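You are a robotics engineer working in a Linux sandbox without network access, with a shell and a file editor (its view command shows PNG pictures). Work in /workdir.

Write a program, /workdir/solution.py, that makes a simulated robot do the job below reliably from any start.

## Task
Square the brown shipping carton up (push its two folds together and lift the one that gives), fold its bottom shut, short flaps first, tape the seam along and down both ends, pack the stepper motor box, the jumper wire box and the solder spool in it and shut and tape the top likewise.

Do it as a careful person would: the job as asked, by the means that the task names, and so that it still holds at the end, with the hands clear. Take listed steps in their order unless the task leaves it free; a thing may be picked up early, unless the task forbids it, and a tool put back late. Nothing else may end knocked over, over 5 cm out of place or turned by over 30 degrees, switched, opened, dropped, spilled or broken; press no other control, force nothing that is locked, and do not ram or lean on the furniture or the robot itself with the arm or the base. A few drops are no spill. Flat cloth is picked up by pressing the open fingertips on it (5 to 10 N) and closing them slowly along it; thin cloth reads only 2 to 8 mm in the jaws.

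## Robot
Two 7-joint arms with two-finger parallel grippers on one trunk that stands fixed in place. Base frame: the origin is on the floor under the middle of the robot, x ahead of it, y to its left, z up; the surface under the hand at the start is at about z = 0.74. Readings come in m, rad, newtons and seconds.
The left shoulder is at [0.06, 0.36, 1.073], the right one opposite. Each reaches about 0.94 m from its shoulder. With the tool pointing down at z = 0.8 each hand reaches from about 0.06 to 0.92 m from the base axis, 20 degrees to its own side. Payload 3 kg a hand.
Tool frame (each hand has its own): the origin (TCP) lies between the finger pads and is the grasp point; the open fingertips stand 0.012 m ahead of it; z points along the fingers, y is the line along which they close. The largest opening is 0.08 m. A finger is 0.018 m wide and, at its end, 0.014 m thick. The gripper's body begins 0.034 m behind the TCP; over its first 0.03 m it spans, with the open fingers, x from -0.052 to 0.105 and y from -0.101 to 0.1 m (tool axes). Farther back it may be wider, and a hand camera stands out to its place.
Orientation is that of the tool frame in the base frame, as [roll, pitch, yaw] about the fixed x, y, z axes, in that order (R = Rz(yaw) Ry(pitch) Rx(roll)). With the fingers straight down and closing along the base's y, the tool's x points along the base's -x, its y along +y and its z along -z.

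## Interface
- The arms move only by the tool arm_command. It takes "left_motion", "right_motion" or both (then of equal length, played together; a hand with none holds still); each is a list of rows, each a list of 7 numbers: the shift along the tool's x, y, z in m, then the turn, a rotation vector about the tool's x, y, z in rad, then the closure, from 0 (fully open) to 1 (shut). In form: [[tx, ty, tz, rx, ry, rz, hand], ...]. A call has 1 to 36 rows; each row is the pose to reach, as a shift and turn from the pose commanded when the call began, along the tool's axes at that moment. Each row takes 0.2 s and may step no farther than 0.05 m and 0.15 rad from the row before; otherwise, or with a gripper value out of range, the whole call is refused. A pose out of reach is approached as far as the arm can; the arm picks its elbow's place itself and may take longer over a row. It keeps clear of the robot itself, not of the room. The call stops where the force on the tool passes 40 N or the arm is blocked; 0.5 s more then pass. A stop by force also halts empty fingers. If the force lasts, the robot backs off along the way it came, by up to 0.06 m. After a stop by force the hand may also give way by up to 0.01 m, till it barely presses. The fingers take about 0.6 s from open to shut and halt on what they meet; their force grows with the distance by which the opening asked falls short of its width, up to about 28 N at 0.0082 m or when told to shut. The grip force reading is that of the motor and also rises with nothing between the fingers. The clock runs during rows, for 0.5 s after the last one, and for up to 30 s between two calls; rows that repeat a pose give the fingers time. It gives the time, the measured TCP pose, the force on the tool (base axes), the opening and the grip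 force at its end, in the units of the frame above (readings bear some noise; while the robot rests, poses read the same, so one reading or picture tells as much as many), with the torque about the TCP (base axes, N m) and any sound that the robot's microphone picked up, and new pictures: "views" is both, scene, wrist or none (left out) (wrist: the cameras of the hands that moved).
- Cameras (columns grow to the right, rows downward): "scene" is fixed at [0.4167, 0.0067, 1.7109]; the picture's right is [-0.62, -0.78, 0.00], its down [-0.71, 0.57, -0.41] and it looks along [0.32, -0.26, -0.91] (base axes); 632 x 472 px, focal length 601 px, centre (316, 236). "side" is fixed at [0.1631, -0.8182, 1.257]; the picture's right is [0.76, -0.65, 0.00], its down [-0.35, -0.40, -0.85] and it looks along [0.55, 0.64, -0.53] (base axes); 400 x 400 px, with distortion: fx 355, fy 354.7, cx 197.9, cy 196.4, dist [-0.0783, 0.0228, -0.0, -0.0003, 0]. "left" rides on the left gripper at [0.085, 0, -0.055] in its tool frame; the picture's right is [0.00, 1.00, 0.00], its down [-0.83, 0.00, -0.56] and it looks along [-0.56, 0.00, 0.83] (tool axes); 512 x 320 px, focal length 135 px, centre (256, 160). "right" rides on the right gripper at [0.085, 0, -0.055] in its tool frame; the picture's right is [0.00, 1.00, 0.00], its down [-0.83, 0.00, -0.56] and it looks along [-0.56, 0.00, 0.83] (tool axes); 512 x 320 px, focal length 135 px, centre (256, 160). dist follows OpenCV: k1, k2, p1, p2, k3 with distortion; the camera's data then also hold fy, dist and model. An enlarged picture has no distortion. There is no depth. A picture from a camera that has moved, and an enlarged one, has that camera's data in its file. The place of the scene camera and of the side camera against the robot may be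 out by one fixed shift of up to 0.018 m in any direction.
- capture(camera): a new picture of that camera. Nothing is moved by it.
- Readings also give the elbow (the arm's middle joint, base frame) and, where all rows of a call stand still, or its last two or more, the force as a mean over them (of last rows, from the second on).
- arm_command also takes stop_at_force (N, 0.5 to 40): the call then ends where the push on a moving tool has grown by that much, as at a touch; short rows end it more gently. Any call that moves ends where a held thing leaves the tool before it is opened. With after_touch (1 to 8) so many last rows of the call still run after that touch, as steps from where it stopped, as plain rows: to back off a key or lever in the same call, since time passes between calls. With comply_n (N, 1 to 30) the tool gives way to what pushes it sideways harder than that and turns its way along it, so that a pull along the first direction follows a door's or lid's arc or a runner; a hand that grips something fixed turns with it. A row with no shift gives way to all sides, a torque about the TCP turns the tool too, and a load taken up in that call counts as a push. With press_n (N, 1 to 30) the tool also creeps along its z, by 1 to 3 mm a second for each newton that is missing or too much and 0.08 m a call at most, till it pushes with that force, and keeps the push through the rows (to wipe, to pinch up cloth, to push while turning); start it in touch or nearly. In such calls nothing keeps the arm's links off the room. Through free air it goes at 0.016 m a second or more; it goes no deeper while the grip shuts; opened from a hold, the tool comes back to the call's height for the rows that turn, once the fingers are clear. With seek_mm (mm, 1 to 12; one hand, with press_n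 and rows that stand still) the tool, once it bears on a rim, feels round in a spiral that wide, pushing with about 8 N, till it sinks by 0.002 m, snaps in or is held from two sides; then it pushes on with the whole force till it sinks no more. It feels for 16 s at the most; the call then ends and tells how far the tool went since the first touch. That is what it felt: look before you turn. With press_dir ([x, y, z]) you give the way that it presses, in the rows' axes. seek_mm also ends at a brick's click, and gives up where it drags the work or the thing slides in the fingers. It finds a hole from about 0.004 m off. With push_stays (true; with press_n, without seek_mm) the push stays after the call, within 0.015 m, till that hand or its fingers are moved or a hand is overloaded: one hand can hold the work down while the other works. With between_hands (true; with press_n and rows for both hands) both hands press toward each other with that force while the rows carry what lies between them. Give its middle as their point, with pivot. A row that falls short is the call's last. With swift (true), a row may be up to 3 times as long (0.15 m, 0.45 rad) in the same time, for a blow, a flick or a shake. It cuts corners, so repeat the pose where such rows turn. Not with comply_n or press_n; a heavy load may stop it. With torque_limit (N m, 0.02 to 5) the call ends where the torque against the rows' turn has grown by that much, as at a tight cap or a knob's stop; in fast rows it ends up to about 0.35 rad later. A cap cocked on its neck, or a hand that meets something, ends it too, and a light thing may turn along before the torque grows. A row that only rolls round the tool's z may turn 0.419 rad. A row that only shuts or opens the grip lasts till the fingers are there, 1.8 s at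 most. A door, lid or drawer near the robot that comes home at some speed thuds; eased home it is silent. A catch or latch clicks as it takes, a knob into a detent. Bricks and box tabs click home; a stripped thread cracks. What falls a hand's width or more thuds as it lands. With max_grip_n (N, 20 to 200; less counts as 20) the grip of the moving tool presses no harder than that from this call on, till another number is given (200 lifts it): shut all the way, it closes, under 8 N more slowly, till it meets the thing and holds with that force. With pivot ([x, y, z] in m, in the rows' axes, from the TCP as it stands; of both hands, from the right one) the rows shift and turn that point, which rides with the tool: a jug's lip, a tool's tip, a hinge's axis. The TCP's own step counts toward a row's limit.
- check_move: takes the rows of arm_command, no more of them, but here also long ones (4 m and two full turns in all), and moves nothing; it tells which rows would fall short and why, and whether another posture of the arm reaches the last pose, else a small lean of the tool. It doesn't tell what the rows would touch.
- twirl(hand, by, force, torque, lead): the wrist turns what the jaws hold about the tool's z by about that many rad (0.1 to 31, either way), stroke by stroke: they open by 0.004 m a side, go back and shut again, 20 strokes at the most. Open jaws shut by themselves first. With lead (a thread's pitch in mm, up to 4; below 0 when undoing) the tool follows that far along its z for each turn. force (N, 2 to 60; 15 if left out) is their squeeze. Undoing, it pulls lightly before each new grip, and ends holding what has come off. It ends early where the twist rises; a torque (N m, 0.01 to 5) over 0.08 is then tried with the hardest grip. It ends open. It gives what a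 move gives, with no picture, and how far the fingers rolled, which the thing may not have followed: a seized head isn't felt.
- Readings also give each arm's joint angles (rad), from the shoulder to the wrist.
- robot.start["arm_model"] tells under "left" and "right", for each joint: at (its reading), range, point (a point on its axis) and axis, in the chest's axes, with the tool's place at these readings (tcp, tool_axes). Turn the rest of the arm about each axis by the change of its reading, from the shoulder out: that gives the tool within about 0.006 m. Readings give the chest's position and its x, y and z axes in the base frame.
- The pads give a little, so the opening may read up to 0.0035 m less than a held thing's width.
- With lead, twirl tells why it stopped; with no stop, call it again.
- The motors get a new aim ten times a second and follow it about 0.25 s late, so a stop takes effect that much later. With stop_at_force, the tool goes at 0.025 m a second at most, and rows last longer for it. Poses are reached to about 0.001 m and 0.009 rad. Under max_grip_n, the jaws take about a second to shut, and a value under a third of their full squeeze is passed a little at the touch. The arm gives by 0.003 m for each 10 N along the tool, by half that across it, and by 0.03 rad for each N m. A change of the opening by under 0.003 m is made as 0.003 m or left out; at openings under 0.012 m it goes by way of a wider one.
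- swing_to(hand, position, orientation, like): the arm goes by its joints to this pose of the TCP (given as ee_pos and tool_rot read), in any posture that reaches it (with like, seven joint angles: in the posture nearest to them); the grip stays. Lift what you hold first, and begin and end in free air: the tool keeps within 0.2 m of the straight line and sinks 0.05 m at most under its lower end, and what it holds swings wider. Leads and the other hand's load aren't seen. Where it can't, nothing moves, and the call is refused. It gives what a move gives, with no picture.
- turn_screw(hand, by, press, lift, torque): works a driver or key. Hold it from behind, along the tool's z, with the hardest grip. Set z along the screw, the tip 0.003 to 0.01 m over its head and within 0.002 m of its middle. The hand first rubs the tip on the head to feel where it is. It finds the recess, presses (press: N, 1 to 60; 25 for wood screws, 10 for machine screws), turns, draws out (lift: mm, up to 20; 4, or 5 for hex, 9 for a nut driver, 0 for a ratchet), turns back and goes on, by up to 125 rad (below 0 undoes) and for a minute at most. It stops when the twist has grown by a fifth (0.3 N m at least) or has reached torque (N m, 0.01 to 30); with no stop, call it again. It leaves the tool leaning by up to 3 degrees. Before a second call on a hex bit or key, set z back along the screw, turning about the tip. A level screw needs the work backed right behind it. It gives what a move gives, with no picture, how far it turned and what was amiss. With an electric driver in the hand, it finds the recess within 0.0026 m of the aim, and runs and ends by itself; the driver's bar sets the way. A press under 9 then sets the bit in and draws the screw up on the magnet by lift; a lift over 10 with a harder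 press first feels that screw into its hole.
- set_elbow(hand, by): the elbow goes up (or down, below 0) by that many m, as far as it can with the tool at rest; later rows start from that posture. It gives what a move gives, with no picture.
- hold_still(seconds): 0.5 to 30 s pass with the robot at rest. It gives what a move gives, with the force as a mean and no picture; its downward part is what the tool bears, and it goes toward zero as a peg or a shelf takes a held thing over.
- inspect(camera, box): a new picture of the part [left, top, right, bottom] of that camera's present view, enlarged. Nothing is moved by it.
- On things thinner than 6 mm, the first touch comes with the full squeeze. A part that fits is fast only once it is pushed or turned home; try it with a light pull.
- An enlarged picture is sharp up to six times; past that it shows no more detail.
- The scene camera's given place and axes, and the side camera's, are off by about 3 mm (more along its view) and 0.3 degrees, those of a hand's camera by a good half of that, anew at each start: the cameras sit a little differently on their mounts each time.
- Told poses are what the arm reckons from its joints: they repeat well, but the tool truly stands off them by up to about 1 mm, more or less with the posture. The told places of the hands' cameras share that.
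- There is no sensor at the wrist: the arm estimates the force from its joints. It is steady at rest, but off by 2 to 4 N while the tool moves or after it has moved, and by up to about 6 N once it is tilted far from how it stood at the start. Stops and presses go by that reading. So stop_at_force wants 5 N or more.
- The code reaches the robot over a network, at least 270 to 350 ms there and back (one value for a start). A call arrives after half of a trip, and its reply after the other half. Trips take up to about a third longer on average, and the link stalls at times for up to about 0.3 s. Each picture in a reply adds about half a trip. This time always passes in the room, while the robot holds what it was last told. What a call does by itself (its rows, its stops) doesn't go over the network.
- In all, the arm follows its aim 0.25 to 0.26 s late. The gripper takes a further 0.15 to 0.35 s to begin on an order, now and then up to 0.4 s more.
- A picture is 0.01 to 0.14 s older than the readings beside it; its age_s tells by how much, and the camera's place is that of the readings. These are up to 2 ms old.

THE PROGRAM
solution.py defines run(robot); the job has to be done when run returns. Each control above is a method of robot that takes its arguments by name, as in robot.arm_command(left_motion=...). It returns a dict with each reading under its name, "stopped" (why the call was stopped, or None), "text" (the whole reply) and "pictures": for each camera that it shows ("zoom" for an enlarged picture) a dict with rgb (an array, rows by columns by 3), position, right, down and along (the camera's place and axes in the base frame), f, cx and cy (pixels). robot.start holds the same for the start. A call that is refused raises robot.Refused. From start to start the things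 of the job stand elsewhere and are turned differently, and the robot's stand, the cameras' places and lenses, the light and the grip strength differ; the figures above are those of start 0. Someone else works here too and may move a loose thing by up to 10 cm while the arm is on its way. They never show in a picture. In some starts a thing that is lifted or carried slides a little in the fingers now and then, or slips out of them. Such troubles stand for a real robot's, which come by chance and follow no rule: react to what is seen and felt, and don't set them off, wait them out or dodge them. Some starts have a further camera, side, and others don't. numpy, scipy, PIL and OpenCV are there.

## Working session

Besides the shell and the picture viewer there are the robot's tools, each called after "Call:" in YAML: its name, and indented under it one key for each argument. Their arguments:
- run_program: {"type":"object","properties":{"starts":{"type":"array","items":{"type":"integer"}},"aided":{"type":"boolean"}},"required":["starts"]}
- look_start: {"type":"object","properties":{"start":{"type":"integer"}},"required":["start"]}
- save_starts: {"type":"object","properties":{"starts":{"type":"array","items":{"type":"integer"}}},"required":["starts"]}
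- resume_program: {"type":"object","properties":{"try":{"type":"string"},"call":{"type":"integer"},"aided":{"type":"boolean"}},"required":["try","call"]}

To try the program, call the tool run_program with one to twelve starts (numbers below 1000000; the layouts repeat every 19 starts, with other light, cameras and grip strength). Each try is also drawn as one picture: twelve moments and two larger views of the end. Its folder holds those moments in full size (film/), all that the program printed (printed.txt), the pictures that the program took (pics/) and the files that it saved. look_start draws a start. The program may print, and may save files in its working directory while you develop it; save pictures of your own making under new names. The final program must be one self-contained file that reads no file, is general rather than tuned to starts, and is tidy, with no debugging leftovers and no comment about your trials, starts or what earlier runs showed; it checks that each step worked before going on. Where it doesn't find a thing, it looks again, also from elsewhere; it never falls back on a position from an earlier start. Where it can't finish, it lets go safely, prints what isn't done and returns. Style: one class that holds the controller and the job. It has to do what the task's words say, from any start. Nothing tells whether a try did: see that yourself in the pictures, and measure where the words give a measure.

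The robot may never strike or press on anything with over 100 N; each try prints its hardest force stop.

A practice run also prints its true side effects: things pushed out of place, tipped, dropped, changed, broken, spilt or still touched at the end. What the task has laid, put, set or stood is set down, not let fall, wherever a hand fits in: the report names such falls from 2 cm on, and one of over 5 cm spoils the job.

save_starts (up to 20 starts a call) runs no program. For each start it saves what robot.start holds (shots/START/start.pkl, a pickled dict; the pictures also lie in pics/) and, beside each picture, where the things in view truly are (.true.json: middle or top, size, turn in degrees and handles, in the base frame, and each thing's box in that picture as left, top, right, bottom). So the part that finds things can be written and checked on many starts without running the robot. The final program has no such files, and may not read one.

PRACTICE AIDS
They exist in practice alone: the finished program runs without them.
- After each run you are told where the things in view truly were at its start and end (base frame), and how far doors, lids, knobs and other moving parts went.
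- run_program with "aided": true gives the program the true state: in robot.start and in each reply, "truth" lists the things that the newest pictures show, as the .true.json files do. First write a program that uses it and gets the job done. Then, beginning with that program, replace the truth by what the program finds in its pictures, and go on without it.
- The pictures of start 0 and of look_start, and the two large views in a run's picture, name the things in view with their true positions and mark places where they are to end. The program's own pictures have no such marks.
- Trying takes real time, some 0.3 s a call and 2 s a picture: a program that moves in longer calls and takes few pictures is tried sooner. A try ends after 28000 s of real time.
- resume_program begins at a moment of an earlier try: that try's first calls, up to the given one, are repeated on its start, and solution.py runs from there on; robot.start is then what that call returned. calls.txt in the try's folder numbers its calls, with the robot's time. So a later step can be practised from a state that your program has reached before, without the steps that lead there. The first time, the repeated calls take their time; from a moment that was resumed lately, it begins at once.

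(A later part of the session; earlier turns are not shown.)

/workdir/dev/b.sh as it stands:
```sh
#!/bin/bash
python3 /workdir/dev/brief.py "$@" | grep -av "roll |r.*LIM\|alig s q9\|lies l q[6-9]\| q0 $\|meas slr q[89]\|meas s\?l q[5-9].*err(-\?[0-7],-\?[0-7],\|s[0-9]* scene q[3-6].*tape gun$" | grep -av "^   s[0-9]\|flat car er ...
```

Call:
run_program:
  starts: [54,51,56,42,48,49,31,32,33,34]
  aided: true

```text
start 54: the program ran to its end; ended at 996 s after 543 calls; force stops 0; side effects: none; picture: runs/084_start54/film.png
truly, at the start (base frame, m): brown shipping carton middle [0.681, -0.16, 0.742], turned -80.0 degrees; stepper motor box middle [0.925, 0.18, 0.764], turned 6.0 degrees; brown shipping carton inside top [0.637, -0.168, 0.818], turned -80.0 degrees; jumper wire box middle [0.548, 0.119, 0.755], turned -176.0 degrees; solder spool middle [0.813, 0.147, 0.755], turned 143.0 degrees; brown shipping carton front bottom flap middle [0.594, -0.176, 0.742], turned to 0.0 degrees (shut 90.0, open 0.0); brown shipping carton back bottom flap middle [0.62, -0.324, 0.751], turned to 0.0 degrees (shut 90.0, open 0.0); brown shipping carton left bottom flap middle [0.591, -0.141, 0.748], turned to 0.0 degrees (shut 90.0, open 0.0); brown shipping carton back wall middle [0.708, -0.308, 0.751], turned to 178.0 degrees (shut 90.0, open 0.0); brown shipping carton left wall middle [0.675, -0.126, 0.748], turned to 2.0 degrees (shut 90.0, open 0.0); brown shipping carton front top flap middle [0.769, -0.145, 0.742], turned to 0.0 degrees (shut 90.0, open 0.0); brown shipping carton back top flap middle [0.795, -0.292, 0.751], turned to 0.0 degrees (shut 90.0, open 0.0); brown shipping carton left top flap middle [0.758, -0.111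, 0.748], turned to 0.0 degrees (shut 90.0, open 0.0); purple resistor block middle [0.712, 0.468, 0.765], turned -90.0 degrees; blue resistor block middle [0.782, 0.468, 0.765], turned -90.0 degrees; transistor block middle [0.712, 0.52, 0.766], turned -90.0 degrees
truly, at the end (base frame, m): brown shipping carton middle [0.549, 0.034, 0.792], turned 23.0 degrees; stepper motor box middle [0.595, -0.057, 0.797], turned -157.0 degrees; brown shipping carton inside top [0.579, -0.036, 0.748], turned 23.0 degrees; jumper wire box middle [0.58, -0.023, 0.758], turned -156.0 degrees; solder spool middle [0.571, -0.003, 0.788], turned 111.0 degrees; brown shipping carton front top flap middle [0.564, -0.001, 0.843], turned to 90.4 degrees (shut 90.0, open 0.0); brown shipping carton left top flap middle [0.514, -0.063, 0.837], turned to 93.3 degrees (shut 90.0, open 0.0); brown shipping carton left wall middle [0.479, -0.079, 0.792], turned to 87.4 degrees (shut 90.0, open 0.0); brown shipping carton back top flap middle [0.6, -0.069, 0.843], turned to 90.4 degrees (shut 90.0, open 0.0); brown shipping carton back wall middle [0.615, -0.104, 0.792], turned to 92.6 degrees (shut 90.0, open 0.0); brown shipping carton right top flap middle [0.651, -0.007, 0.834], turned to 97.0 degrees (shut 90.0, open 0.0); brown shipping carton left bottom flap middle [0.514, -0.063, 0.746], turned to 90.9 degrees (shut 90.0, open 0.0); brown shipping carton front bottom flap middle [0.564, -0.001, 0.742], turned to 90.0 degrees (shut 90.0, open 0.0); brown shipping carton right wall middle [0.685, 0.009, 0.792], turned to 87.4 degrees (shut 90.0, open 0.0)
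truly, parts that move: brown shipping carton front bottom flap turns from 90 (shut) to 0 (open) degrees: 0 at the start, 0 to 90.5 on the way, 90 at the end; brown shipping carton back bottom flap turns from 90 (shut) to 0 (open) degrees: 0 at the start, 0 to 90.5 on the way, 90 at the end; brown shipping carton left bottom flap turns from 90 (shut) to 0 (open) degrees: 0 at the start, 0 to 158.3 on the way, 90.9 at the end; brown shipping carton back wall turns from 90 (shut) to 0 (open) degrees: 178 at the start, 48.2 to 178 on the way, 92.6 at the end; brown shipping carton left wall turns from 90 (shut) to 0 (open) degrees: 2 at the start, 2 to 131.8 on the way, 87.4 at the end; brown shipping carton front top flap turns from 90 (shut) to 0 (open) degrees: 0 at the start, -110.4 to 90.4 on the way, 90.4 at the end; brown shipping carton back top flap turns from 90 (shut) to 0 (open) degrees: 0 at the start, -109.8 to 90.5 on the way, 90.4 at the end; brown shipping carton left top flap turns from 90 (shut) to 0 (open) degrees: 0 at the start, 0 to 156.5 on the way, 93.3 at the end

start 51: the program ran to its end; ended at 844 s after 475 calls; force stops 0; side effects: none; picture: runs/084_start51/film.png
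truly, at the start (base frame, m): stepper motor box middle [0.535, 0.171, 0.764], turned -141.0 degrees; brown shipping carton inside top [0.508, -0.042, 0.818], turned -147.0 degrees; jumper wire box middle [0.862, 0.075, 0.755], turned 3.0 degrees; solder spool middle [0.669, 0.208, 0.755], turned 8.0 degrees; brown shipping carton left top flap middle [0.607, -0.132, 0.748], turned to 0.0 degrees (shut 90.0, open 0.0); brown shipping carton front top flap middle [0.58, -0.154, 0.742], turned to 0.0 degrees (shut 90.0, open 0.0); purple resistor block middle [0.662, 0.468, 0.765], turned -90.0 degrees; brown shipping carton back top flap middle [0.453, -0.235, 0.751], turned to 0.0 degrees (shut 90.0, open 0.0); brown shipping carton left wall middle [0.561, -0.061, 0.748], turned to 2.0 degrees (shut 90.0, open 0.0); brown shipping carton back wall middle [0.405, -0.16, 0.751], turned to 178.0 degrees (shut 90.0, open 0.0); blue resistor block middle [0.732, 0.468, 0.765], turned -90.0 degrees; transistor block middle [0.662, 0.52, 0.766], turned -90.0 degrees; brown shipping carton left bottom flap middle [0.516, 0.011, 0.748], turned to 0.0 degrees (shut 90.0, open 0.0); brown shipping carton front bottom flap middle [0.484, -0.005, 0.742], turned to 0.0 degrees (shut 90.0, open 0.0); brown shipping carton back bottom flap middle [0.358, -0.085, 0.751], turned to 0.0 degrees (shut 90.0, open 0.0); block holder middle [0.697, 0.52, 0.748], turned -90.0 degrees
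truly, at the end (base frame, m): brown shipping carton middle [0.551, 0.031, 0.792], turned 22.0 degrees; stepper motor box middle [0.596, -0.064, 0.797], turned -157.0 degrees; brown shipping carton inside top [0.58, -0.04, 0.748], turned 22.0 degrees; jumper wire box middle [0.583, -0.034, 0.758], turned 22.0 degrees; solder spool middle [0.574, -0.011, 0.788], turned 21.0 degrees; brown shipping carton left top flap middle [0.514, -0.066, 0.837], turned to 93.5 degrees (shut 90.0, open 0.0); brown shipping carton front top flap middle [0.566, -0.005, 0.843], turned to 90.4 degrees (shut 90.0, open 0.0); brown shipping carton back top flap middle [0.601, -0.074, 0.843], turned to 90.4 degrees (shut 90.0, open 0.0); brown shipping carton left wall middle [0.48, -0.081, 0.792], turned to 87.4 degrees (shut 90.0, open 0.0); brown shipping carton back wall middle [0.615, -0.109, 0.792], turned to 92.6 degrees (shut 90.0, open 0.0); brown shipping carton right top flap middle [0.652, -0.013, 0.835], turned to 96.4 degrees (shut 90.0, open 0.0); brown shipping carton left bottom flap middle [0.514, -0.065, 0.745], turned to 89.7 degrees (shut 90.0, open 0.0); purple resistor block middle [0.662, 0.468, 0.765], turned -90.0 degrees; brown shipping carton front bottom flap middle [0.566, -0.005, 0.742], turned to 90.0 degrees (shut 90.0, open 0.0); brown shipping carton right wall middle [0.687, 0.003, 0.792], turned to 87.4 degrees (shut 90.0, open 0.0); brown shipping carton back bottom flap middle [0.601, -0.074, 0.742], turned to 90.0 degrees (shut 90.0, open 0.0)
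truly, parts that move: brown shipping carton left top flap turns from 90 (shut) to 0 (open) degrees: 0 at the start, 0 to 156.9 on the way, 93.5 at the end; brown shipping carton front top flap turns from 90 (shut) to 0 (open) degrees: 0 at the start, -109.9 to 90.4 on the way, 90.4 at the end; brown shipping carton back top flap turns from 90 (shut) to 0 (open) degrees: 0 at the start, -109.9 to 90.5 on the way, 90.4 at the end; brown shipping carton left wall turns from 90 (shut) to 0 (open) degrees: 2 at the start, 2 to 132.1 on the way, 87.4 at the end; brown shipping carton back wall turns from 90 (shut) to 0 (open) degrees: 178 at the start, 47.9 to 178 on the way, 92.6 at the end; brown shipping carton left bottom flap turns from 90 (shut) to 0 (open) degrees: 0 at the start, 0 to 152.4 on the way, 89.7 at the end; brown shipping carton front bottom flap turns from 90 (shut) to 0 (open) degrees: 0 at the start, 0 to 90.4 on the way, 90 at the end; brown shipping carton back bottom flap turns from 90 (shut) to 0 (open) degrees: 0 at the start, 0 to 90.5 on the way, 90 at the end

start 56: the program ran to its end; ended at 854 s after 488 calls; force stops 1, the hardest at 40 N; side effects: none; picture: runs/084_start56/film.png
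truly, at the start (base frame, m): brown shipping carton middle [0.525, -0.254, 0.742], turned -110.0 degrees; stepper motor box middle [0.562, 0.021, 0.764], turned 120.0 degrees; brown shipping carton inside top [0.483, -0.238, 0.818], turned -110.0 degrees; jumper wire box middle [0.696, -0.115, 0.755], turned -89.0 degrees; solder spool middle [0.684, 0.006, 0.755], turned 174.0 degrees; brown shipping carton back top flap middle [0.557, -0.425, 0.751], turned to 0.0 degrees (shut 90.0, open 0.0); brown shipping carton back wall middle [0.474, -0.394, 0.751], turned to 178.0 degrees (shut 90.0, open 0.0); brown shipping carton back bottom flap middle [0.39, -0.364, 0.751], turned to 0.0 degrees (shut 90.0, open 0.0); brown shipping carton right bottom flap middle [0.382, -0.398, 0.744], turned to -0.0 degrees (shut 90.0, open 0.0); brown shipping carton front top flap middle [0.609, -0.284, 0.742], turned to 0.0 degrees (shut 90.0, open 0.0); brown shipping carton left top flap middle [0.617, -0.25, 0.748], turned to 0.0 degrees (shut 90.0, open 0.0); brown shipping carton left wall middle [0.537, -0.221, 0.748], turned to 2.0 degrees (shut 90.0, open 0.0); red tape gun middle [0.609, -0.693, 0.769], turned 24.0 degrees; brown shipping carton front bottom flap middle [0.442, -0.223, 0.742], turned to 0.0 degrees (shut 90.0, open 0.0); brown shipping carton left bottom flap middle [0.458, -0.192, 0.748], turned to 0.0 degrees (shut 90.0, open 0.0); purple resistor block middle [0.612, 0.368, 0.765], turned -90.0 degrees
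truly, at the end (base frame, m): brown shipping carton middle [0.548, 0.028, 0.792], turned 22.0 degrees; stepper motor box middle [0.59, -0.068, 0.797], turned 112.0 degrees; brown shipping carton inside top [0.577, -0.043, 0.748], turned 22.0 degrees; jumper wire box middle [0.577, -0.036, 0.758], turned 23.0 degrees; solder spool middle [0.567, -0.013, 0.788], turned -109.0 degrees; brown shipping carton left top flap middle [0.511, -0.068, 0.837], turned to 93.7 degrees (shut 90.0, open 0.0); brown shipping carton front top flap middle [0.562, -0.007, 0.843], turned to 90.4 degrees (shut 90.0, open 0.0); purple resistor block middle [0.612, 0.368, 0.765], turned -90.0 degrees; brown shipping carton back top flap middle [0.597, -0.076, 0.843], turned to 90.4 degrees (shut 90.0, open 0.0); brown shipping carton left wall middle [0.476, -0.084, 0.792], turned to 87.4 degrees (shut 90.0, open 0.0); transistor block middle [0.612, 0.42, 0.766], turned -90.0 degrees; brown shipping carton back wall middle [0.612, -0.112, 0.792], turned to 92.6 degrees (shut 90.0, open 0.0); blue resistor block middle [0.682, 0.368, 0.765], turned -90.0 degrees; brown shipping carton right top flap middle [0.649, -0.015, 0.835], turned to 96.5 degrees (shut 90.0, open 0.0); block holder middle [0.647, 0.42, 0.748], turned -90.0 degrees; capacitor block middle [0.682, 0.42, 0.766], turned -90.0 degrees
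truly, parts that move: brown shipping carton back top flap turns from 90 (shut) to 0 (open) degrees: 0 at the start, -109.7 to 90.5 on the way, 90.4 at the end; brown shipping carton back wall turns from 90 (shut) to 0 (open) degrees: 178 at the start, 48.8 to 178 on the way, 92.6 at the end; brown shipping carton back bottom flap turns from 90 (shut) to 0 (open) degrees: 0 at the start, 0 to 90.3 on the way, 90 at the end; brown shipping carton right bottom flap turns from 90 (shut) to 0 (open) degrees: -0 at the start, -0 to 147 on the way, 89.7 at the end; brown shipping carton front top flap turns from 90 (shut) to 0 (open) degrees: 0 at the start, -110.6 to 90.4 on the way, 90.4 at the end; brown shipping carton left top flap turns from 90 (shut) to 0 (open) degrees: 0 at the start, 0 to 157.5 on the way, 93.7 at the end; brown shipping carton left wall turns from 90 (shut) to 0 (open) degrees: 2 at the start, 2 to 131.2 on the way, 87.4 at the end; brown shipping carton front bottom flap turns from 90 (shut) to 0 (open) degrees: 0 at the start, 0 to 90.4 on the way, 90 at the end

start 42: the program ran to its end; ended at 1066 s after 598 calls; force stops 0; side effects: none; picture: runs/084_start42/film.png
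truly, at the start (base frame, m): brown shipping carton middle [0.537, -0.267, 0.742], turned -142.0 degrees; stepper motor box middle [0.614, -0.011, 0.764], turned 23.0 degrees; brown shipping carton inside top [0.509, -0.232, 0.818], turned -142.0 degrees; jumper wire box middle [0.736, -0.026, 0.755], turned 52.0 degrees; solder spool middle [0.616, 0.077, 0.755], turned -127.0 degrees; brown shipping carton back top flap middle [0.474, -0.43, 0.751], turned to 0.0 degrees (shut 90.0, open 0.0); brown shipping carton back wall middle [0.419, -0.36, 0.751], turned to 178.0 degrees (shut 90.0, open 0.0); brown shipping carton front top flap middle [0.592, -0.337, 0.742], turned to 0.0 degrees (shut 90.0, open 0.0); brown shipping carton left top flap middle [0.617, -0.312, 0.748], turned to 0.0 degrees (shut 90.0, open 0.0); brown shipping carton left wall middle [0.564, -0.245, 0.748], turned to 2.0 degrees (shut 90.0, open 0.0); brown shipping carton back bottom flap middle [0.364, -0.29, 0.751], turned to 0.0 degrees (shut 90.0, open 0.0); brown shipping carton right bottom flap middle [0.339, -0.315, 0.744], turned to -0.0 degrees (shut 90.0, open 0.0); brown shipping carton front bottom flap middle [0.482, -0.197, 0.742], turned to 0.0 degrees (shut 90.0, open 0.0); brown shipping carton left bottom flap middle [0.512, -0.179, 0.748], turned to 0.0 degrees (shut 90.0, open 0.0); purple resistor block middle [0.612, 0.418, 0.765], turned -90.0 degrees; blue resistor block middle [0.682, 0.418, 0.765], turned -90.0 degrees
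truly, at the end (base frame, m): brown shipping carton middle [0.55, 0.03, 0.792], turned 22.0 degrees; stepper motor box middle [0.595, -0.064, 0.797], turned 23.0 degrees; brown shipping carton inside top [0.578, -0.042, 0.748], turned 22.0 degrees; jumper wire box middle [0.582, -0.032, 0.758], turned 22.0 degrees; solder spool middle [0.573, -0.009, 0.788], turned -152.0 degrees; brown shipping carton left top flap middle [0.512, -0.067, 0.837], turned to 92.5 degrees (shut 90.0, open 0.0); brown shipping carton front top flap middle [0.564, -0.006, 0.843], turned to 90.4 degrees (shut 90.0, open 0.0); brown shipping carton back top flap middle [0.599, -0.075, 0.843], turned to 90.5 degrees (shut 90.0, open 0.0); brown shipping carton left wall middle [0.477, -0.082, 0.792], turned to 87.4 degrees (shut 90.0, open 0.0); purple resistor block middle [0.612, 0.418, 0.765], turned -90.0 degrees; brown shipping carton back wall middle [0.613, -0.111, 0.792], turned to 92.6 degrees (shut 90.0, open 0.0); brown shipping carton right top flap middle [0.651, -0.014, 0.834], turned to 97.5 degrees (shut 90.0, open 0.0); transistor block middle [0.612, 0.47, 0.766], turned -90.0 degrees; blue resistor block middle [0.682, 0.418, 0.765], turned -90.0 degrees; brown shipping carton left bottom flap middle [0.512, -0.067, 0.747], turned to 92.6 degrees (shut 90.0, open 0.0); brown shipping carton front bottom flap middle [0.564, -0.006, 0.742], turned to 90.0 degrees (shut 90.0, open 0.0)
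truly, parts that move: brown shipping carton back top flap turns from 90 (shut) to 0 (open) degrees: 0 at the start, -109.8 to 90.5 on the way, 90.5 at the end; brown shipping carton back wall turns from 90 (shut) to 0 (open) degrees: 178 at the start, 49.2 to 178 on the way, 92.6 at the end; brown shipping carton front top flap turns from 90 (shut) to 0 (open) degrees: 0 at the start, -110.1 to 90.4 on the way, 90.4 at the end; brown shipping carton left top flap turns from 90 (shut) to 0 (open) degrees: 0 at the start, 0 to 155.5 on the way, 92.5 at the end; brown shipping carton left wall turns from 90 (shut) to 0 (open) degrees: 2 at the start, 2 to 130.8 on the way, 87.4 at the end; brown shipping carton back bottom flap turns from 90 (shut) to 0 (open) degrees: 0 at the start, 0 to 90.5 on the way, 90 at the end; brown shipping carton right bottom flap turns from 90 (shut) to 0 (open) degrees: -0 at the start, -0 to 156.9 on the way, 90.4 at the end; brown shipping carton front bottom flap turns from 90 (shut) to 0 (open) degrees: 0 at the start, 0 to 90.5 on the way, 90 at the end

start 48: the program ran to its end; ended at 851 s after 490 calls; force stops 0; side effects: none; picture: runs/084_start48/film.png
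truly, at the start (base frame, m): brown shipping carton middle [0.609, -0.234, 0.742], turned -91.0 degrees; stepper motor box middle [0.596, -0.042, 0.764], turned -154.0 degrees; brown shipping carton inside top [0.565, -0.233, 0.818], turned -91.0 degrees; jumper wire box middle [0.699, -0.01, 0.755], turned -1.0 degrees; solder spool middle [0.492, -0.072, 0.755], turned 83.0 degrees; brown shipping carton back bottom flap middle [0.517, -0.382, 0.751], turned to 0.0 degrees (shut 90.0, open 0.0); brown shipping carton front bottom flap middle [0.52, -0.232, 0.742], turned to 0.0 degrees (shut 90.0, open 0.0); brown shipping carton left bottom flap middle [0.525, -0.197, 0.748], turned to 0.0 degrees (shut 90.0, open 0.0); brown shipping carton back wall middle [0.606, -0.384, 0.751], turned to 178.0 degrees (shut 90.0, open 0.0); brown shipping carton left wall middle [0.61, -0.199, 0.748], turned to 2.0 degrees (shut 90.0, open 0.0); brown shipping carton back top flap middle [0.695, -0.386, 0.751], turned to 0.0 degrees (shut 90.0, open 0.0); brown shipping carton front top flap middle [0.698, -0.236, 0.742], turned to 0.0 degrees (shut 90.0, open 0.0); brown shipping carton left top flap middle [0.695, -0.201, 0.748], turned to 0.0 degrees (shut 90.0, open 0.0); red tape gun middle [0.561, -0.582, 0.769], turned 18.0 degrees
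truly, at the end (base frame, m): brown shipping carton middle [0.55, 0.028, 0.792], turned 21.0 degrees; stepper motor box middle [0.591, -0.068, 0.798], turned -158.0 degrees; brown shipping carton inside top [0.577, -0.043, 0.748], turned 21.0 degrees; jumper wire box middle [0.579, -0.035, 0.759], turned 22.0 degrees; solder spool middle [0.568, -0.012, 0.789], turned 159.0 degrees; brown shipping carton left top flap middle [0.511, -0.067, 0.836], turned to 94.8 degrees (shut 90.0, open 0.0); brown shipping carton front top flap middle [0.563, -0.007, 0.843], turned to 90.4 degrees (shut 90.0, open 0.0); brown shipping carton back top flap middle [0.597, -0.077, 0.843], turned to 90.4 degrees (shut 90.0, open 0.0); brown shipping carton left wall middle [0.476, -0.082, 0.792], turned to 87.5 degrees (shut 90.0, open 0.0); purple resistor block middle [0.612, 0.418, 0.765], turned -90.0 degrees; brown shipping carton back wall middle [0.611, -0.112, 0.792], turned to 92.5 degrees (shut 90.0, open 0.0); brown shipping carton right top flap middle [0.65, -0.017, 0.836], turned to 95.0 degrees (shut 90.0, open 0.0); transistor block middle [0.612, 0.47, 0.766], turned -90.0 degrees; red tape gun middle [0.564, -0.583, 0.769], turned 17.0 degrees; blue resistor block middle [0.682, 0.418, 0.765], turned -90.0 degrees; brown shipping carton left bottom flap middle [0.511, -0.067, 0.745], turned to 89.7 degrees (shut 90.0, open 0.0)
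truly, parts that move: brown shipping carton back bottom flap turns from 90 (shut) to 0 (open) degrees: 0 at the start, 0 to 90.5 on the way, 90 at the end; brown shipping carton front bottom flap turns from 90 (shut) to 0 (open) degrees: 0 at the start, 0 to 90.5 on the way, 90 at the end; brown shipping carton left bottom flap turns from 90 (shut) to 0 (open) degrees: 0 at the start, 0 to 155 on the way, 89.7 at the end; brown shipping carton back wall turns from 90 (shut) to 0 (open) degrees: 178 at the start, 49.3 to 178 on the way, 92.5 at the end; brown shipping carton left wall turns from 90 (shut) to 0 (open) degrees: 2 at the start, 2 to 130.7 on the way, 87.5 at the end; brown shipping carton back top flap turns from 90 (shut) to 0 (open) degrees: 0 at the start, -109.5 to 90.4 on the way, 90.4 at the end; brown shipping carton front top flap turns from 90 (shut) to 0 (open) degrees: 0 at the start, -110.1 to 90.4 on the way, 90.4 at the end; brown shipping carton left top flap turns from 90 (shut) to 0 (open) degrees: 0 at the start, 0 to 159.2 on the way, 94.8 at the end

start 49: the program ran to its end; ended at 886 s after 510 calls; force stops 0; side effects: none; picture: runs/084_start49/film.png
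truly, at the start (base frame, m): stepper motor box middle [0.608, 0.18, 0.764], turned -20.0 degrees; brown shipping carton inside top [0.755, -0.093, 0.818], turned -169.0 degrees; jumper wire box middle [0.584, 0.08, 0.755], turned -69.0 degrees; solder spool middle [0.774, 0.15, 0.755], turned -118.0 degrees; brown shipping carton back top flap middle [0.632, -0.252, 0.751], turned to 0.0 degrees (shut 90.0, open 0.0); brown shipping carton back wall middle [0.616, -0.164, 0.751], turned to 178.0 degrees (shut 90.0, open 0.0); brown shipping carton right bottom flap middle [0.566, -0.087, 0.744], turned to -0.0 degrees (shut 90.0, open 0.0); brown shipping carton back bottom flap middle [0.6, -0.077, 0.751], turned to 0.0 degrees (shut 90.0, open 0.0); brown shipping carton front top flap middle [0.78, -0.224, 0.742], turned to 0.0 degrees (shut 90.0, open 0.0); purple resistor block middle [0.712, 0.518, 0.765], turned -90.0 degrees; brown shipping carton left top flap middle [0.814, -0.214, 0.748], turned to 0.0 degrees (shut 90.0, open 0.0); brown shipping carton left wall middle [0.798, -0.13, 0.748], turned to 2.0 degrees (shut 90.0, open 0.0); brown shipping carton front bottom flap middle [0.747, -0.049, 0.742], turned to 0.0 degrees (shut 90.0, open 0.0)
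truly, at the end (base frame, m): brown shipping carton middle [0.55, 0.039, 0.792], turned 21.0 degrees; stepper motor box middle [0.593, -0.052, 0.797], turned 22.0 degrees; brown shipping carton inside top [0.578, -0.033, 0.748], turned 21.0 degrees; jumper wire box middle [0.581, -0.022, 0.758], turned 21.0 degrees; solder spool middle [0.57, 0.004, 0.788], turned -152.0 degrees; brown shipping carton front top flap middle [0.564, 0.003, 0.843], turned to 90.4 degrees (shut 90.0, open 0.0); brown shipping carton left top flap middle [0.512, -0.057, 0.837], turned to 92.8 degrees (shut 90.0, open 0.0); brown shipping carton back top flap middle [0.598, -0.066, 0.843], turned to 90.4 degrees (shut 90.0, open 0.0); brown shipping carton left wall middle [0.477, -0.073, 0.792], turned to 87.4 degrees (shut 90.0, open 0.0); brown shipping carton back wall middle [0.612, -0.102, 0.792], turned to 92.6 degrees (shut 90.0, open 0.0); brown shipping carton right top flap middle [0.651, -0.006, 0.835], turned to 96.6 degrees (shut 90.0, open 0.0); brown shipping carton front bottom flap middle [0.564, 0.003, 0.742], turned to 90.0 degrees (shut 90.0, open 0.0); brown shipping carton left bottom flap middle [0.512, -0.057, 0.745], turned to 89.7 degrees (shut 90.0, open 0.0); brown shipping carton right wall middle [0.685, 0.009, 0.792], turned to 87.4 degrees (shut 90.0, open 0.0)
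truly, parts that move: brown shipping carton back top flap turns from 90 (shut) to 0 (open) degrees: 0 at the start, -110.3 to 90.5 on the way, 90.4 at the end; brown shipping carton back wall turns from 90 (shut) to 0 (open) degrees: 178 at the start, 48.9 to 178 on the way, 92.6 at the end; brown shipping carton right bottom flap turns from 90 (shut) to 0 (open) degrees: -0 at the start, -0.1 to 164.8 on the way, 94.3 at the end; brown shipping carton back bottom flap turns from 90 (shut) to 0 (open) degrees: 0 at the start, -0.4 to 90.4 on the way, 90 at the end; brown shipping carton front top flap turns from 90 (shut) to 0 (open) degrees: 0 at the start, -110.1 to 90.4 on the way, 90.4 at the end; brown shipping carton left top flap turns from 90 (shut) to 0 (open) degrees: 0 at the start, 0 to 155.8 on the way, 92.8 at the end; brown shipping carton left wall turns from 90 (shut) to 0 (open) degrees: 2 at the start, 2 to 131.1 on the way, 87.4 at the end; brown shipping carton front bottom flap turns from 90 (shut) to 0 (open) degrees: 0 at the start, -0.6 to 90.3 on the way, 90 at the end

start 31: the program ran to its end; ended at 742 s after 436 calls; force stops 0; side effects: none; picture: runs/084_start31/film.png
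truly, at the start (base frame, m): stepper motor box middle [0.558, -0.126, 0.764], turned -50.0 degrees; brown shipping carton inside top [0.625, -0.247, 0.818], turned -155.0 degrees; jumper wire box middle [0.604, 0.088, 0.755], turned -10.0 degrees; solder spool middle [0.702, -0.045, 0.755], turned 175.0 degrees; brown shipping carton back wall middle [0.507, -0.35, 0.751], turned to 178.0 degrees (shut 90.0, open 0.0); brown shipping carton back bottom flap middle [0.47, -0.27, 0.751], turned to 0.0 degrees (shut 90.0, open 0.0); brown shipping carton right bottom flap middle [0.44, -0.288, 0.744], turned to -0.0 degrees (shut 90.0, open 0.0); brown shipping carton back top flap middle [0.544, -0.431, 0.751], turned to 0.0 degrees (shut 90.0, open 0.0); brown shipping carton front bottom flap middle [0.607, -0.207, 0.742], turned to 0.0 degrees (shut 90.0, open 0.0); brown shipping carton front top flap middle [0.681, -0.368, 0.742], turned to 0.0 degrees (shut 90.0, open 0.0); brown shipping carton left wall middle [0.676, -0.273, 0.748], turned to 2.0 degrees (shut 90.0, open 0.0); brown shipping carton left bottom flap middle [0.64, -0.196, 0.748], turned to 0.0 degrees (shut 90.0, open 0.0); brown shipping carton left top flap middle [0.711, -0.35, 0.748], turned to 0.0 degrees (shut 90.0, open 0.0); purple resistor block middle [0.662, 0.368, 0.765], turned -90.0 degrees; red tape gun middle [0.611, -0.648, 0.769], turned -11.0 degrees
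truly, at the end (base frame, m): brown shipping carton middle [0.55, 0.016, 0.792], turned 23.0 degrees; stepper motor box middle [0.594, -0.083, 0.797], turned 24.0 degrees; brown shipping carton inside top [0.58, -0.054, 0.748], turned 23.0 degrees; jumper wire box middle [0.578, -0.046, 0.758], turned 23.0 degrees; solder spool middle [0.57, -0.027, 0.788], turned -125.0 degrees; brown shipping carton left top flap middle [0.514, -0.08, 0.836], turned to 94.4 degrees (shut 90.0, open 0.0); brown shipping carton back top flap middle [0.601, -0.087, 0.843], turned to 90.4 degrees (shut 90.0, open 0.0); brown shipping carton left wall middle [0.48, -0.097, 0.792], turned to 87.4 degrees (shut 90.0, open 0.0); brown shipping carton front top flap middle [0.564, -0.019, 0.843], turned to 90.4 degrees (shut 90.0, open 0.0); brown shipping carton back wall middle [0.616, -0.122, 0.792], turned to 92.6 degrees (shut 90.0, open 0.0); purple resistor block middle [0.662, 0.368, 0.765], turned -90.0 degrees; transistor block middle [0.662, 0.42, 0.766], turned -90.0 degrees; brown shipping carton right top flap middle [0.651, -0.025, 0.836], turned to 95.0 degrees (shut 90.0, open 0.0); brown shipping carton left bottom flap middle [0.514, -0.08, 0.746], turned to 91.2 degrees (shut 90.0, open 0.0); blue resistor block middle [0.732, 0.368, 0.765], turned -90.0 degrees; brown shipping carton back bottom flap middle [0.601, -0.087, 0.742], turned to 90.0 degrees (shut 90.0, open 0.0)
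truly, parts that move: brown shipping carton back wall turns from 90 (shut) to 0 (open) degrees: 178 at the start, 49.2 to 178 on the way, 92.6 at the end; brown shipping carton back bottom flap turns from 90 (shut) to 0 (open) degrees: 0 at the start, -0.1 to 90.4 on the way, 90 at the end; brown shipping carton right bottom flap turns from 90 (shut) to 0 (open) degrees: -0 at the start, -0 to 157.3 on the way, 90.5 at the end; brown shipping carton back top flap turns from 90 (shut) to 0 (open) degrees: 0 at the start, -109.5 to 90.4 on the way, 90.4 at the end; brown shipping carton front bottom flap turns from 90 (shut) to 0 (open) degrees: 0 at the start, 0 to 90.4 on the way, 90 at the end; brown shipping carton front top flap turns from 90 (shut) to 0 (open) degrees: 0 at the start, -110.3 to 90.4 on the way, 90.4 at the end; brown shipping carton left wall turns from 90 (shut) to 0 (open) degrees: 2 at the start, 2 to 130.8 on the way, 87.4 at the end; brown shipping carton left bottom flap turns from 90 (shut) to 0 (open) degrees: 0 at the start, 0 to 158.3 on the way, 91.2 at the end

start 32: the program ran to its end; ended at 1032 s after 559 calls; force stops 0; side effects: none; picture: runs/084_start32/film.png
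truly, at the start (base frame, m): stepper motor box middle [0.535, 0.171, 0.764], turned -141.0 degrees; brown shipping carton inside top [0.508, -0.042, 0.818], turned -147.0 degrees; jumper wire box middle [0.862, 0.075, 0.755], turned 3.0 degrees; solder spool middle [0.669, 0.208, 0.755], turned 8.0 degrees; brown shipping carton front top flap middle [0.58, -0.154, 0.742], turned to 0.0 degrees (shut 90.0, open 0.0); brown shipping carton back top flap middle [0.453, -0.235, 0.751], turned to 0.0 degrees (shut 90.0, open 0.0); brown shipping carton left top flap middle [0.607, -0.132, 0.748], turned to 0.0 degrees (shut 90.0, open 0.0); brown shipping carton back wall middle [0.405, -0.16, 0.751], turned to 178.0 degrees (shut 90.0, open 0.0); brown shipping carton left wall middle [0.561, -0.061, 0.748], turned to 2.0 degrees (shut 90.0, open 0.0); purple resistor block middle [0.662, 0.468, 0.765], turned -90.0 degrees; transistor block middle [0.662, 0.52, 0.766], turned -90.0 degrees; blue resistor block middle [0.732, 0.468, 0.765], turned -90.0 degrees; brown shipping carton front bottom flap middle [0.484, -0.005, 0.742], turned to 0.0 degrees (shut 90.0, open 0.0); brown shipping carton back bottom flap middle [0.358, -0.085, 0.751], turned to 0.0 degrees (shut 90.0, open 0.0); brown shipping carton left bottom flap middle [0.516, 0.011, 0.748], turned to 0.0 degrees (shut 90.0, open 0.0); brown shipping carton right bottom flap middle [0.33, -0.107, 0.744], turned to -0.0 degrees (shut 90.0, open 0.0)
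truly, at the end (base frame, m): brown shipping carton middle [0.545, 0.027, 0.792], turned 23.0 degrees; stepper motor box middle [0.591, -0.067, 0.797], turned -156.0 degrees; brown shipping carton inside top [0.575, -0.043, 0.748], turned 23.0 degrees; jumper wire box middle [0.578, -0.035, 0.758], turned 24.0 degrees; solder spool middle [0.567, -0.01, 0.788], turned -53.0 degrees; brown shipping carton left top flap middle [0.509, -0.07, 0.837], turned to 92.6 degrees (shut 90.0, open 0.0); brown shipping carton front top flap middle [0.56, -0.008, 0.843], turned to 90.4 degrees (shut 90.0, open 0.0); brown shipping carton back top flap middle [0.596, -0.076, 0.843], turned to 90.4 degrees (shut 90.0, open 0.0); brown shipping carton left wall middle [0.475, -0.086, 0.792], turned to 87.5 degrees (shut 90.0, open 0.0); brown shipping carton back wall middle [0.611, -0.111, 0.792], turned to 92.5 degrees (shut 90.0, open 0.0); brown shipping carton right top flap middle [0.646, -0.014, 0.835], turned to 96.9 degrees (shut 90.0, open 0.0); brown shipping carton left bottom flap middle [0.51, -0.069, 0.746], turned to 90.3 degrees (shut 90.0, open 0.0); purple resistor block middle [0.662, 0.468, 0.765], turned -90.0 degrees; brown shipping carton front bottom flap middle [0.56, -0.008, 0.742], turned to 90.0 degrees (shut 90.0, open 0.0); brown shipping carton right wall middle [0.681, 0.002, 0.792], turned to 87.5 degrees (shut 90.0, open 0.0); brown shipping carton back bottom flap middle [0.596, -0.076, 0.742], turned to 90.0 degrees (shut 90.0, open 0.0)
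truly, parts that move: brown shipping carton front top flap turns from 90 (shut) to 0 (open) degrees: 0 at the start, -110 to 90.4 on the way, 90.4 at the end; brown shipping carton back top flap turns from 90 (shut) to 0 (open) degrees: 0 at the start, -110.3 to 90.5 on the way, 90.4 at the end; brown shipping carton left top flap turns from 90 (shut) to 0 (open) degrees: 0 at the start, 0 to 155.8 on the way, 92.6 at the end; brown shipping carton back wall turns from 90 (shut) to 0 (open) degrees: 178 at the start, 49.4 to 178 on the way, 92.5 at the end; brown shipping carton left wall turns from 90 (shut) to 0 (open) degrees: 2 at the start, 2 to 130.6 on the way, 87.5 at the end; brown shipping carton front bottom flap turns from 90 (shut) to 0 (open) degrees: 0 at the start, 0 to 90.4 on the way, 90 at the end; brown shipping carton back bottom flap turns from 90 (shut) to 0 (open) degrees: 0 at the start, 0 to 90.4 on the way, 90 at the end; brown shipping carton left bottom flap turns from 90 (shut) to 0 (open) degrees: 0 at the start, 0 to 156.8 on the way, 90.3 at the end

start 33: the program ran to its end; ended at 640 s after 444 calls; force stops 0; side effects: none; picture: runs/084_start33/film.png
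truly, at the start (base frame, m): stepper motor box middle [0.578, -0.057, 0.764], turned 132.0 degrees; brown shipping carton inside top [0.549, -0.263, 0.818], turned -138.0 degrees; jumper wire box middle [0.704, 0.034, 0.755], turned -46.0 degrees; solder spool middle [0.488, -0.085, 0.755], turned -142.0 degrees; brown shipping carton back wall middle [0.467, -0.396, 0.751], turned to 178.0 degrees (shut 90.0, open 0.0); brown shipping carton back top flap middle [0.526, -0.462, 0.751], turned to 0.0 degrees (shut 90.0, open 0.0); brown shipping carton back bottom flap middle [0.408, -0.329, 0.751], turned to 0.0 degrees (shut 90.0, open 0.0); brown shipping carton left wall middle [0.605, -0.273, 0.748], turned to 2.0 degrees (shut 90.0, open 0.0); brown shipping carton front top flap middle [0.638, -0.363, 0.742], turned to 0.0 degrees (shut 90.0, open 0.0); brown shipping carton left top flap middle [0.662, -0.336, 0.748], turned to 0.0 degrees (shut 90.0, open 0.0); brown shipping carton front bottom flap middle [0.52, -0.23, 0.742], turned to 0.0 degrees (shut 90.0, open 0.0); brown shipping carton right bottom flap middle [0.384, -0.355, 0.744], turned to -0.0 degrees (shut 90.0, open 0.0); brown shipping carton left bottom flap middle [0.549, -0.209, 0.748], turned to 0.0 degrees (shut 90.0, open 0.0); purple resistor block middle [0.612, 0.368, 0.765], turned -90.0 degrees; red tape gun middle [0.64, -0.638, 0.769], turned 27.0 degrees; blue resistor block middle [0.682, 0.368, 0.765], turned -90.0 degrees
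truly, at the end (base frame, m): brown shipping carton middle [0.549, 0.03, 0.792], turned 21.0 degrees; stepper motor box middle [0.743, 0.068, 0.764], turned 46.0 degrees; brown shipping carton inside top [0.577, -0.042, 0.748], turned 21.0 degrees; jumper wire box middle [0.578, -0.033, 0.759], turned 22.0 degrees; solder spool middle [0.696, 0.1, 0.755], turned -162.0 degrees; brown shipping carton front top flap middle [0.538, 0.059, 0.864], turned to -56.4 degrees (shut 90.0, open 0.0); brown shipping carton left top flap middle [0.475, -0.081, 0.877], turned to 0.3 degrees (shut 90.0, open 0.0); brown shipping carton back top flap middle [0.621, -0.141, 0.864], turned to -55.9 degrees (shut 90.0, open 0.0); purple resistor block middle [0.612, 0.368, 0.765], turned -90.0 degrees; brown shipping carton left wall middle [0.475, -0.081, 0.792], turned to 87.5 degrees (shut 90.0, open 0.0); transistor block middle [0.612, 0.42, 0.766], turned -90.0 degrees; brown shipping carton back wall middle [0.61, -0.111, 0.792], turned to 92.5 degrees (shut 90.0, open 0.0); brown shipping carton right top flap middle [0.684, -0.001, 0.877], turned to -0.0 degrees (shut 90.0, open 0.0); blue resistor block middle [0.682, 0.368, 0.765], turned -90.0 degrees; block holder middle [0.647, 0.42, 0.748], turned -90.0 degrees; capacitor block middle [0.682, 0.42, 0.766], turned -90.0 degrees
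truly, parts that move: brown shipping carton back wall turns from 90 (shut) to 0 (open) degrees: 178 at the start, 48.7 to 178 on the way, 92.5 at the end; brown shipping carton back top flap turns from 90 (shut) to 0 (open) degrees: 0 at the start, -109.7 to 1.6 on the way, -55.9 at the end; brown shipping carton back bottom flap turns from 90 (shut) to 0 (open) degrees: 0 at the start, 0 to 90.5 on the way, 90.3 at the end; brown shipping carton left wall turns from 90 (shut) to 0 (open) degrees: 2 at the start, 2 to 131.3 on the way, 87.5 at the end; brown shipping carton front top flap turns from 90 (shut) to 0 (open) degrees: 0 at the start, -110.5 to 1.3 on the way, -56.4 at the end; brown shipping carton left top flap turns from 90 (shut) to 0 (open) degrees: 0 at the start, 0 to 0.3 on the way, 0.3 at the end; brown shipping carton front bottom flap turns from 90 (shut) to 0 (open) degrees: 0 at the start, 0 to 90.4 on the way, 90.3 at the end; brown shipping carton right bottom flap turns from 90 (shut) to 0 (open) degrees: -0 at the start, -0 to 162 on the way, 93.3 at the end

start 34: the program ran to its end; ended at 130 s after 97 calls; force stops 0; side effects: none; picture: runs/084_start34/film.png
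truly, at the start (base frame, m): brown shipping carton middle [0.542, -0.204, 0.742], turned -74.0 degrees; stepper motor box middle [0.635, 0.158, 0.764], turned -79.0 degrees; brown shipping carton inside top [0.499, -0.216, 0.818], turned -74.0 degrees; jumper wire box middle [0.645, 0.017, 0.755], turned -30.0 degrees; solder spool middle [0.536, 0.077, 0.755], turned 81.0 degrees; brown shipping carton left wall middle [0.533, -0.17, 0.748], turned to 2.0 degrees (shut 90.0, open 0.0); brown shipping carton front bottom flap middle [0.457, -0.227, 0.742], turned to 0.0 degrees (shut 90.0, open 0.0); brown shipping carton back wall middle [0.583, -0.348, 0.751], turned to 178.0 degrees (shut 90.0, open 0.0); brown shipping carton left bottom flap middle [0.451, -0.193, 0.748], turned to 0.0 degrees (shut 90.0, open 0.0); brown shipping carton back bottom flap middle [0.497, -0.372, 0.751], turned to 0.0 degrees (shut 90.0, open 0.0); brown shipping carton front top flap middle [0.628, -0.18, 0.742], turned to 0.0 degrees (shut 90.0, open 0.0); brown shipping carton left top flap middle [0.614, -0.147, 0.748], turned to 0.0 degrees (shut 90.0, open 0.0); brown shipping carton back top flap middle [0.668, -0.324, 0.751], turned to 0.0 degrees (shut 90.0, open 0.0); purple resistor block middle [0.612, 0.468, 0.765], turned -90.0 degrees; blue resistor block middle [0.682, 0.468, 0.765], turned -90.0 degrees; leaflet middle [0.873, -0.122, 0.873], turned -87.0 degrees
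truly, at the end (base frame, m): brown shipping carton middle [0.542, -0.204, 0.742], turned -74.0 degrees; stepper motor box middle [0.752, 0.042, 0.764], turned -135.0 degrees; brown shipping carton inside top [0.499, -0.216, 0.818], turned -74.0 degrees; jumper wire box middle [0.78, 0.2, 0.755], turned -90.0 degrees; solder spool middle [0.728, 0.128, 0.755], turned -170.0 degrees; brown shipping carton back bottom flap middle [0.497, -0.372, 0.751], turned to 0.0 degrees (shut 90.0, open 0.0); brown shipping carton front bottom flap middle [0.457, -0.227, 0.742], turned to 0.0 degrees (shut 90.0, open 0.0); brown shipping carton back wall middle [0.583, -0.348, 0.751], turned to 178.0 degrees (shut 90.0, open 0.0); brown shipping carton left bottom flap middle [0.451, -0.193, 0.748], turned to 0.0 degrees (shut 90.0, open 0.0); brown shipping carton left wall middle [0.533, -0.17, 0.748], turned to 2.0 degrees (shut 90.0, open 0.0); brown shipping carton back top flap middle [0.668, -0.324, 0.751], turned to 0.0 degrees (shut 90.0, open 0.0); brown shipping carton front top flap middle [0.628, -0.18, 0.742], turned to 0.0 degrees (shut 90.0, open 0.0); brown shipping carton left top flap middle [0.614, -0.147, 0.748], turned to 0.0 degrees (shut 90.0, open 0.0)
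truly, parts that move: brown shipping carton left wall turns from 90 (shut) to 0 (open) degrees: 2 at the start, 2 to 2 on the way, 2 at the end; brown shipping carton front bottom flap turns from 90 (shut) to 0 (open) degrees: 0 at the start, 0 to 0 on the way, 0 at the end; brown shipping carton back wall turns from 90 (shut) to 0 (open) degrees: 178 at the start, 178 to 178 on the way, 178 at the end; brown shipping carton left bottom flap turns from 90 (shut) to 0 (open) degrees: 0 at the start, 0 to 0 on the way, 0 at the end; brown shipping carton back bottom flap turns from 90 (shut) to 0 (open) degrees: 0 at the start, 0 to 0 on the way, 0 at the end; brown shipping carton front top flap turns from 90 (shut) to 0 (open) degrees: 0 at the start, 0 to 0 on the way, 0 at the end; brown shipping carton left top flap turns from 90 (shut) to 0 (open) degrees: 0 at the start, 0 to 0 on the way, 0 at the end; brown shipping carton back top flap turns from 90 (shut) to 0 (open) degrees: 0 at the start, 0 to 0 on the way, 0 at the end
```

```bash
cd /workdir; dev/b.sh 084 | grep -av "gunsit [0-9]\.[05] " | cut -c1-140 | head -150
```

```text
##### 084_start31
[0]@6 t4
== DONE 436
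##### 084_start32
[0]@6 t4 [1]@119 t202 [2]@138 t231 [3]@156 t264 [4]@174 t298 [5]@191 t325
!! the jumper wire box has been moved. [9]@319 t562 [10]@341 t599 [11]@361 t631 [12]@382 t669 [13]@399 t696
   gunsit 81.0 32
!! (stopped in row 27 (right hand): the held thing left the tool; the commanded pose is now the measured one).
   m422 meas sr q0 (1.224,-0.981,-43,0,0,0) d573 tape gun err(463,-812,76.3) tilt90 dz17
   m427 meas sr q76 (0.736,-0.162,241,270,23,0) d1 tape gun err(2,-6,-0.5) tilt90 dz17
   m429 conf r q87 (0.733,-0.160,241,270,23,0) d4 tape gun err(-2,-3,-0.5) tilt90 dz17
   gunsit 77.0 37
!! (stopped in row 25 (right hand): the held thing left the tool; the commanded pose is now the measured one).
   m472 meas sr q0 (1.158,-1.339,-144,270,-25,0) d1028 tape gun
  #494 t895 go_home |r e[0,0,-1] F[-1,0,0] LIM q[-0.82,-0.39,0.7,2.5,0.3,0.97,-3.56]
!! (stopped in row 5 (right hand): the held thing left the tool; the commanded pose is now the measured one).
== DONE 559
##### 084_start33
[0]@6 t5
!! (stopped in row 10 (left hand): the held thing left the tool; the commanded pose is now the measured one).
   m338 find l q0 (0.565,-0.001,21,0) d7 solder s err(-131,-101,0.2)
   m346 meas sl q0 (0.712,0.322,-255) d115 solder s err(16,222,0.0)
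!! a thing to pack is out of reach.
!! a thing to pack is out of reach.
!! a thing to pack is out of reach.
!! a thing to pack is out of reach.
!! a thing to pack is out of reach.
!! a thing to pack is out of reach.
!! a thing to pack is out of reach.
!! a thing to pack is out of reach.
!! a thing to pack is out of reach.
!! a thing to pack is out of reach.
!! a thing to pack is out of reach.
!! a thing to pack is out of reach.
RuntimeError: it failed again and again
##### 084_start34
[0]@6 t5
   m79 meas l q14 (0.753,0.040,-225) d3 stepper  err(1,-2,0.2)
   m83 meas l q18 (0.753,0.040,135) d6 stepper  err(1,-2,0.3)
   m84 meas l q49 (0.811,0.196,356) d2 stepper  err(59,154,-138.8)
   m93 meas l q0 (0.758,0.043,136) d0 stepper  err(6,1,0.8)
   m94 meas l q49 (0.808,0.195,340) d2 stepper  err(56,153,-154.7)
 cameras, known, screens)
LookupError: the stepper motor box is not to be seen
##### 084_start42
[0]@6 t4
   m27 take l q0 (0.519,0.102,354) d250 jumper w err(-173,191,31.9)
!! the jumper wire box has been moved.
  #29 t32 go_home |l e[0,0,0] F[-1,2,-1] LIM q[-0.86,0.05,1.29,2.32,0.15,0.39,-3.52] |r e[0,-1,0] F[1,-1,-2]
   m35 meas l q0 (0.851,-0.071,327) d125 jumper w err(159,18,4.6)
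!! (stopped in row 7 (left hand): the held thing left the tool; the commanded pose is now the measured one).
!! (stopped in row 5 (right hand): the held thing left the tool; the commanded pose is now the measured one).
!! (stopped in row 5 (right hand): the held thing left the tool; the commanded pose is now the measured one).
   gunsit 75.0 31
!! (stopped in row 7 (right hand): the held thing left the tool; the commanded pose is now the measured one).
   m488 meas sr q54 (0.579,-0.544,75,90,6,0) d160 tape gun err(-0,3,3.1) tilt176 dz6
   m493 meas sr q80 (0.609,-0.548,71,180,0,0) d0 tape gun err(2,3,-1.7) tilt176 dz6
   m495 conf r q83 (0.611,-0.553,71,180,0,0) d5 tape gun err(4,-1,-1.7) tilt176 dz6
  #515 t881 go_home |r e[0,0,0] F[0,-1,-2] LIM q[-0.88,-0.39,0.7,2.5,0.3,0.97,-3.62]
!! (stopped in row 33 (right hand): the held thing left the tool; the commanded pose is now the measured one).
   m554 meas sr q80 (0.623,-0.469,18,180,0,0) d42 tape gun err(3,-1,-1.7) tilt175 dz6
   m556 conf r q85 (0.621,-0.472,18,180,0,0) d3 tape gun err(2,-5,-1.7) tilt175 dz6
!! (stopped in row 27 (right hand): the held thing left the tool; the commanded pose is now the measured one).
   m566 meas sr q51 (0.639,-0.469,-12,270,-25,0) d16 tape gun err(8,-7,178.7) tilt0 dz0
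== DONE 598
##### 084_start48
[0]@6 t4
!! the jumper wire box has been moved. [9]@349 t590
!! (stopped in row 2 (left hand): the held thing left the tool; the commanded pose is now the measured one).
== DONE 490
##### 084_start49
[0]@6 t4
!! (stopped in row 5 (right hand): the held thing left the tool; the commanded pose is now the measured one).
!! (stopped in row 4 (left hand): the held thing left the tool; the commanded pose is now the measured one).
   m358 find l q0 (0.569,0.014,21,0) d14 solder s err(-239,-146,-0.4)
   m366 meas sl q0 (0.827,0.079,-345) d129 solder s err(19,-81,0.0)
!! (stopped in row 13 (left hand): the held thing left the tool; the commanded pose is now the measured one).
  #382 t646 go_home |l e[0,-1,0] F[1,2,-2] LIM q[-0.46,0.08,0.72,2.18,0.05,0.65,-3.53] |r e[0,0,0] F[1,0,0]
   m389 meas sl q0 (0.918,0.021,40) d176 solder s err(190,-141,0.0) [10]@408 t688 [11]@428 t721 [12]@449 t761 [13]@466 t788
== DONE 510
##### 084_start51
[0]@6 t4
   m57 take l q58 (0.535,0.173,129) d1 stepper  err(0,2,-0.2) [1]@107 t183 [2]@126 t212 [3]@144 t245 [4]@162 t278 [5]@179 t305
!! (stopped in row 4 (left hand): the held thing left the tool; the commanded pose is now the measured one).
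   m296 find l q0 (0.587,-0.009,110,0) d24 jumper w err(-193,-205,-71.8)
!! (stopped in row 5 (left hand): the held thing left the tool; the commanded pose is now the measured one).
   m346 find l q0 (0.582,-0.047,21,0) d40 solder s err(-61,-307,-0.1)
   m354 meas sl q0 (0.591,0.292,0) d113 solder s err(-52,32,0.0) [10]@373 t643 [11]@393 t680 [12]@414 t719 [13]@431 t745
== DONE 475
##### 084_start54
[0]@6 t6
   gunsit 89.0 34
!! (stopped in row 17 (right hand): the held thing left the tool; the commanded pose is now the measured one).
   m237 meas sr q0 (1.361,-1.256,-119,0,0,0) d854 tape gun err(681,-1037,-102.5) tilt176 dz6
   m242 meas sr q80 (0.668,-0.270,346,180,0,0) d3 tape gun err(3,3,1.2) tilt176 dz6
   m244 conf r q85 (0.666,-0.272,346,180,0,0) d3 tape gun err(1,1,1.2) tilt176 dz6
   m251 meas sr q81 (0.602,-0.465,-16,180,0,0) d5 tape gun err(1,2,-0.2) tilt176 dz6
   m253 conf r q85 (0.600,-0.466,-16,180,0,0) d2 tape gun err(-0,2,-0.2) tilt176 dz6
  #273 t488 go_home |r e[0,1,0] F[0,-2,0] LIM q[-0.85,-0.39,0.67,2.51,0.29,0.96,-3.62]
!! (stopped in row 5 (left hand): the held thing left the tool; the commanded pose is now the measured one).
   m430 find l q52 (0.562,-0.048,221,0) d33 stepper  err(-194,-89,-144.6)
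== DONE 543
##### 084_start56
[0]@6 t4
   m40 alig s q36 (0.491,-0.325,70) d7 flat car err(-8,-1,0.0)
!! (stopped in row 3 (left hand): the held thing left the tool; the commanded pose is now the measured one).
  #319 t543 put_item_bac |l e[0,0,0] F[-1,-2,-1] stopped in row 15 (left hand):  at 40 N
   m328 find l q0 (0.566,0.015,203,0) d50 jumper w err(-215,-186,23.2)
== DONE 488
```

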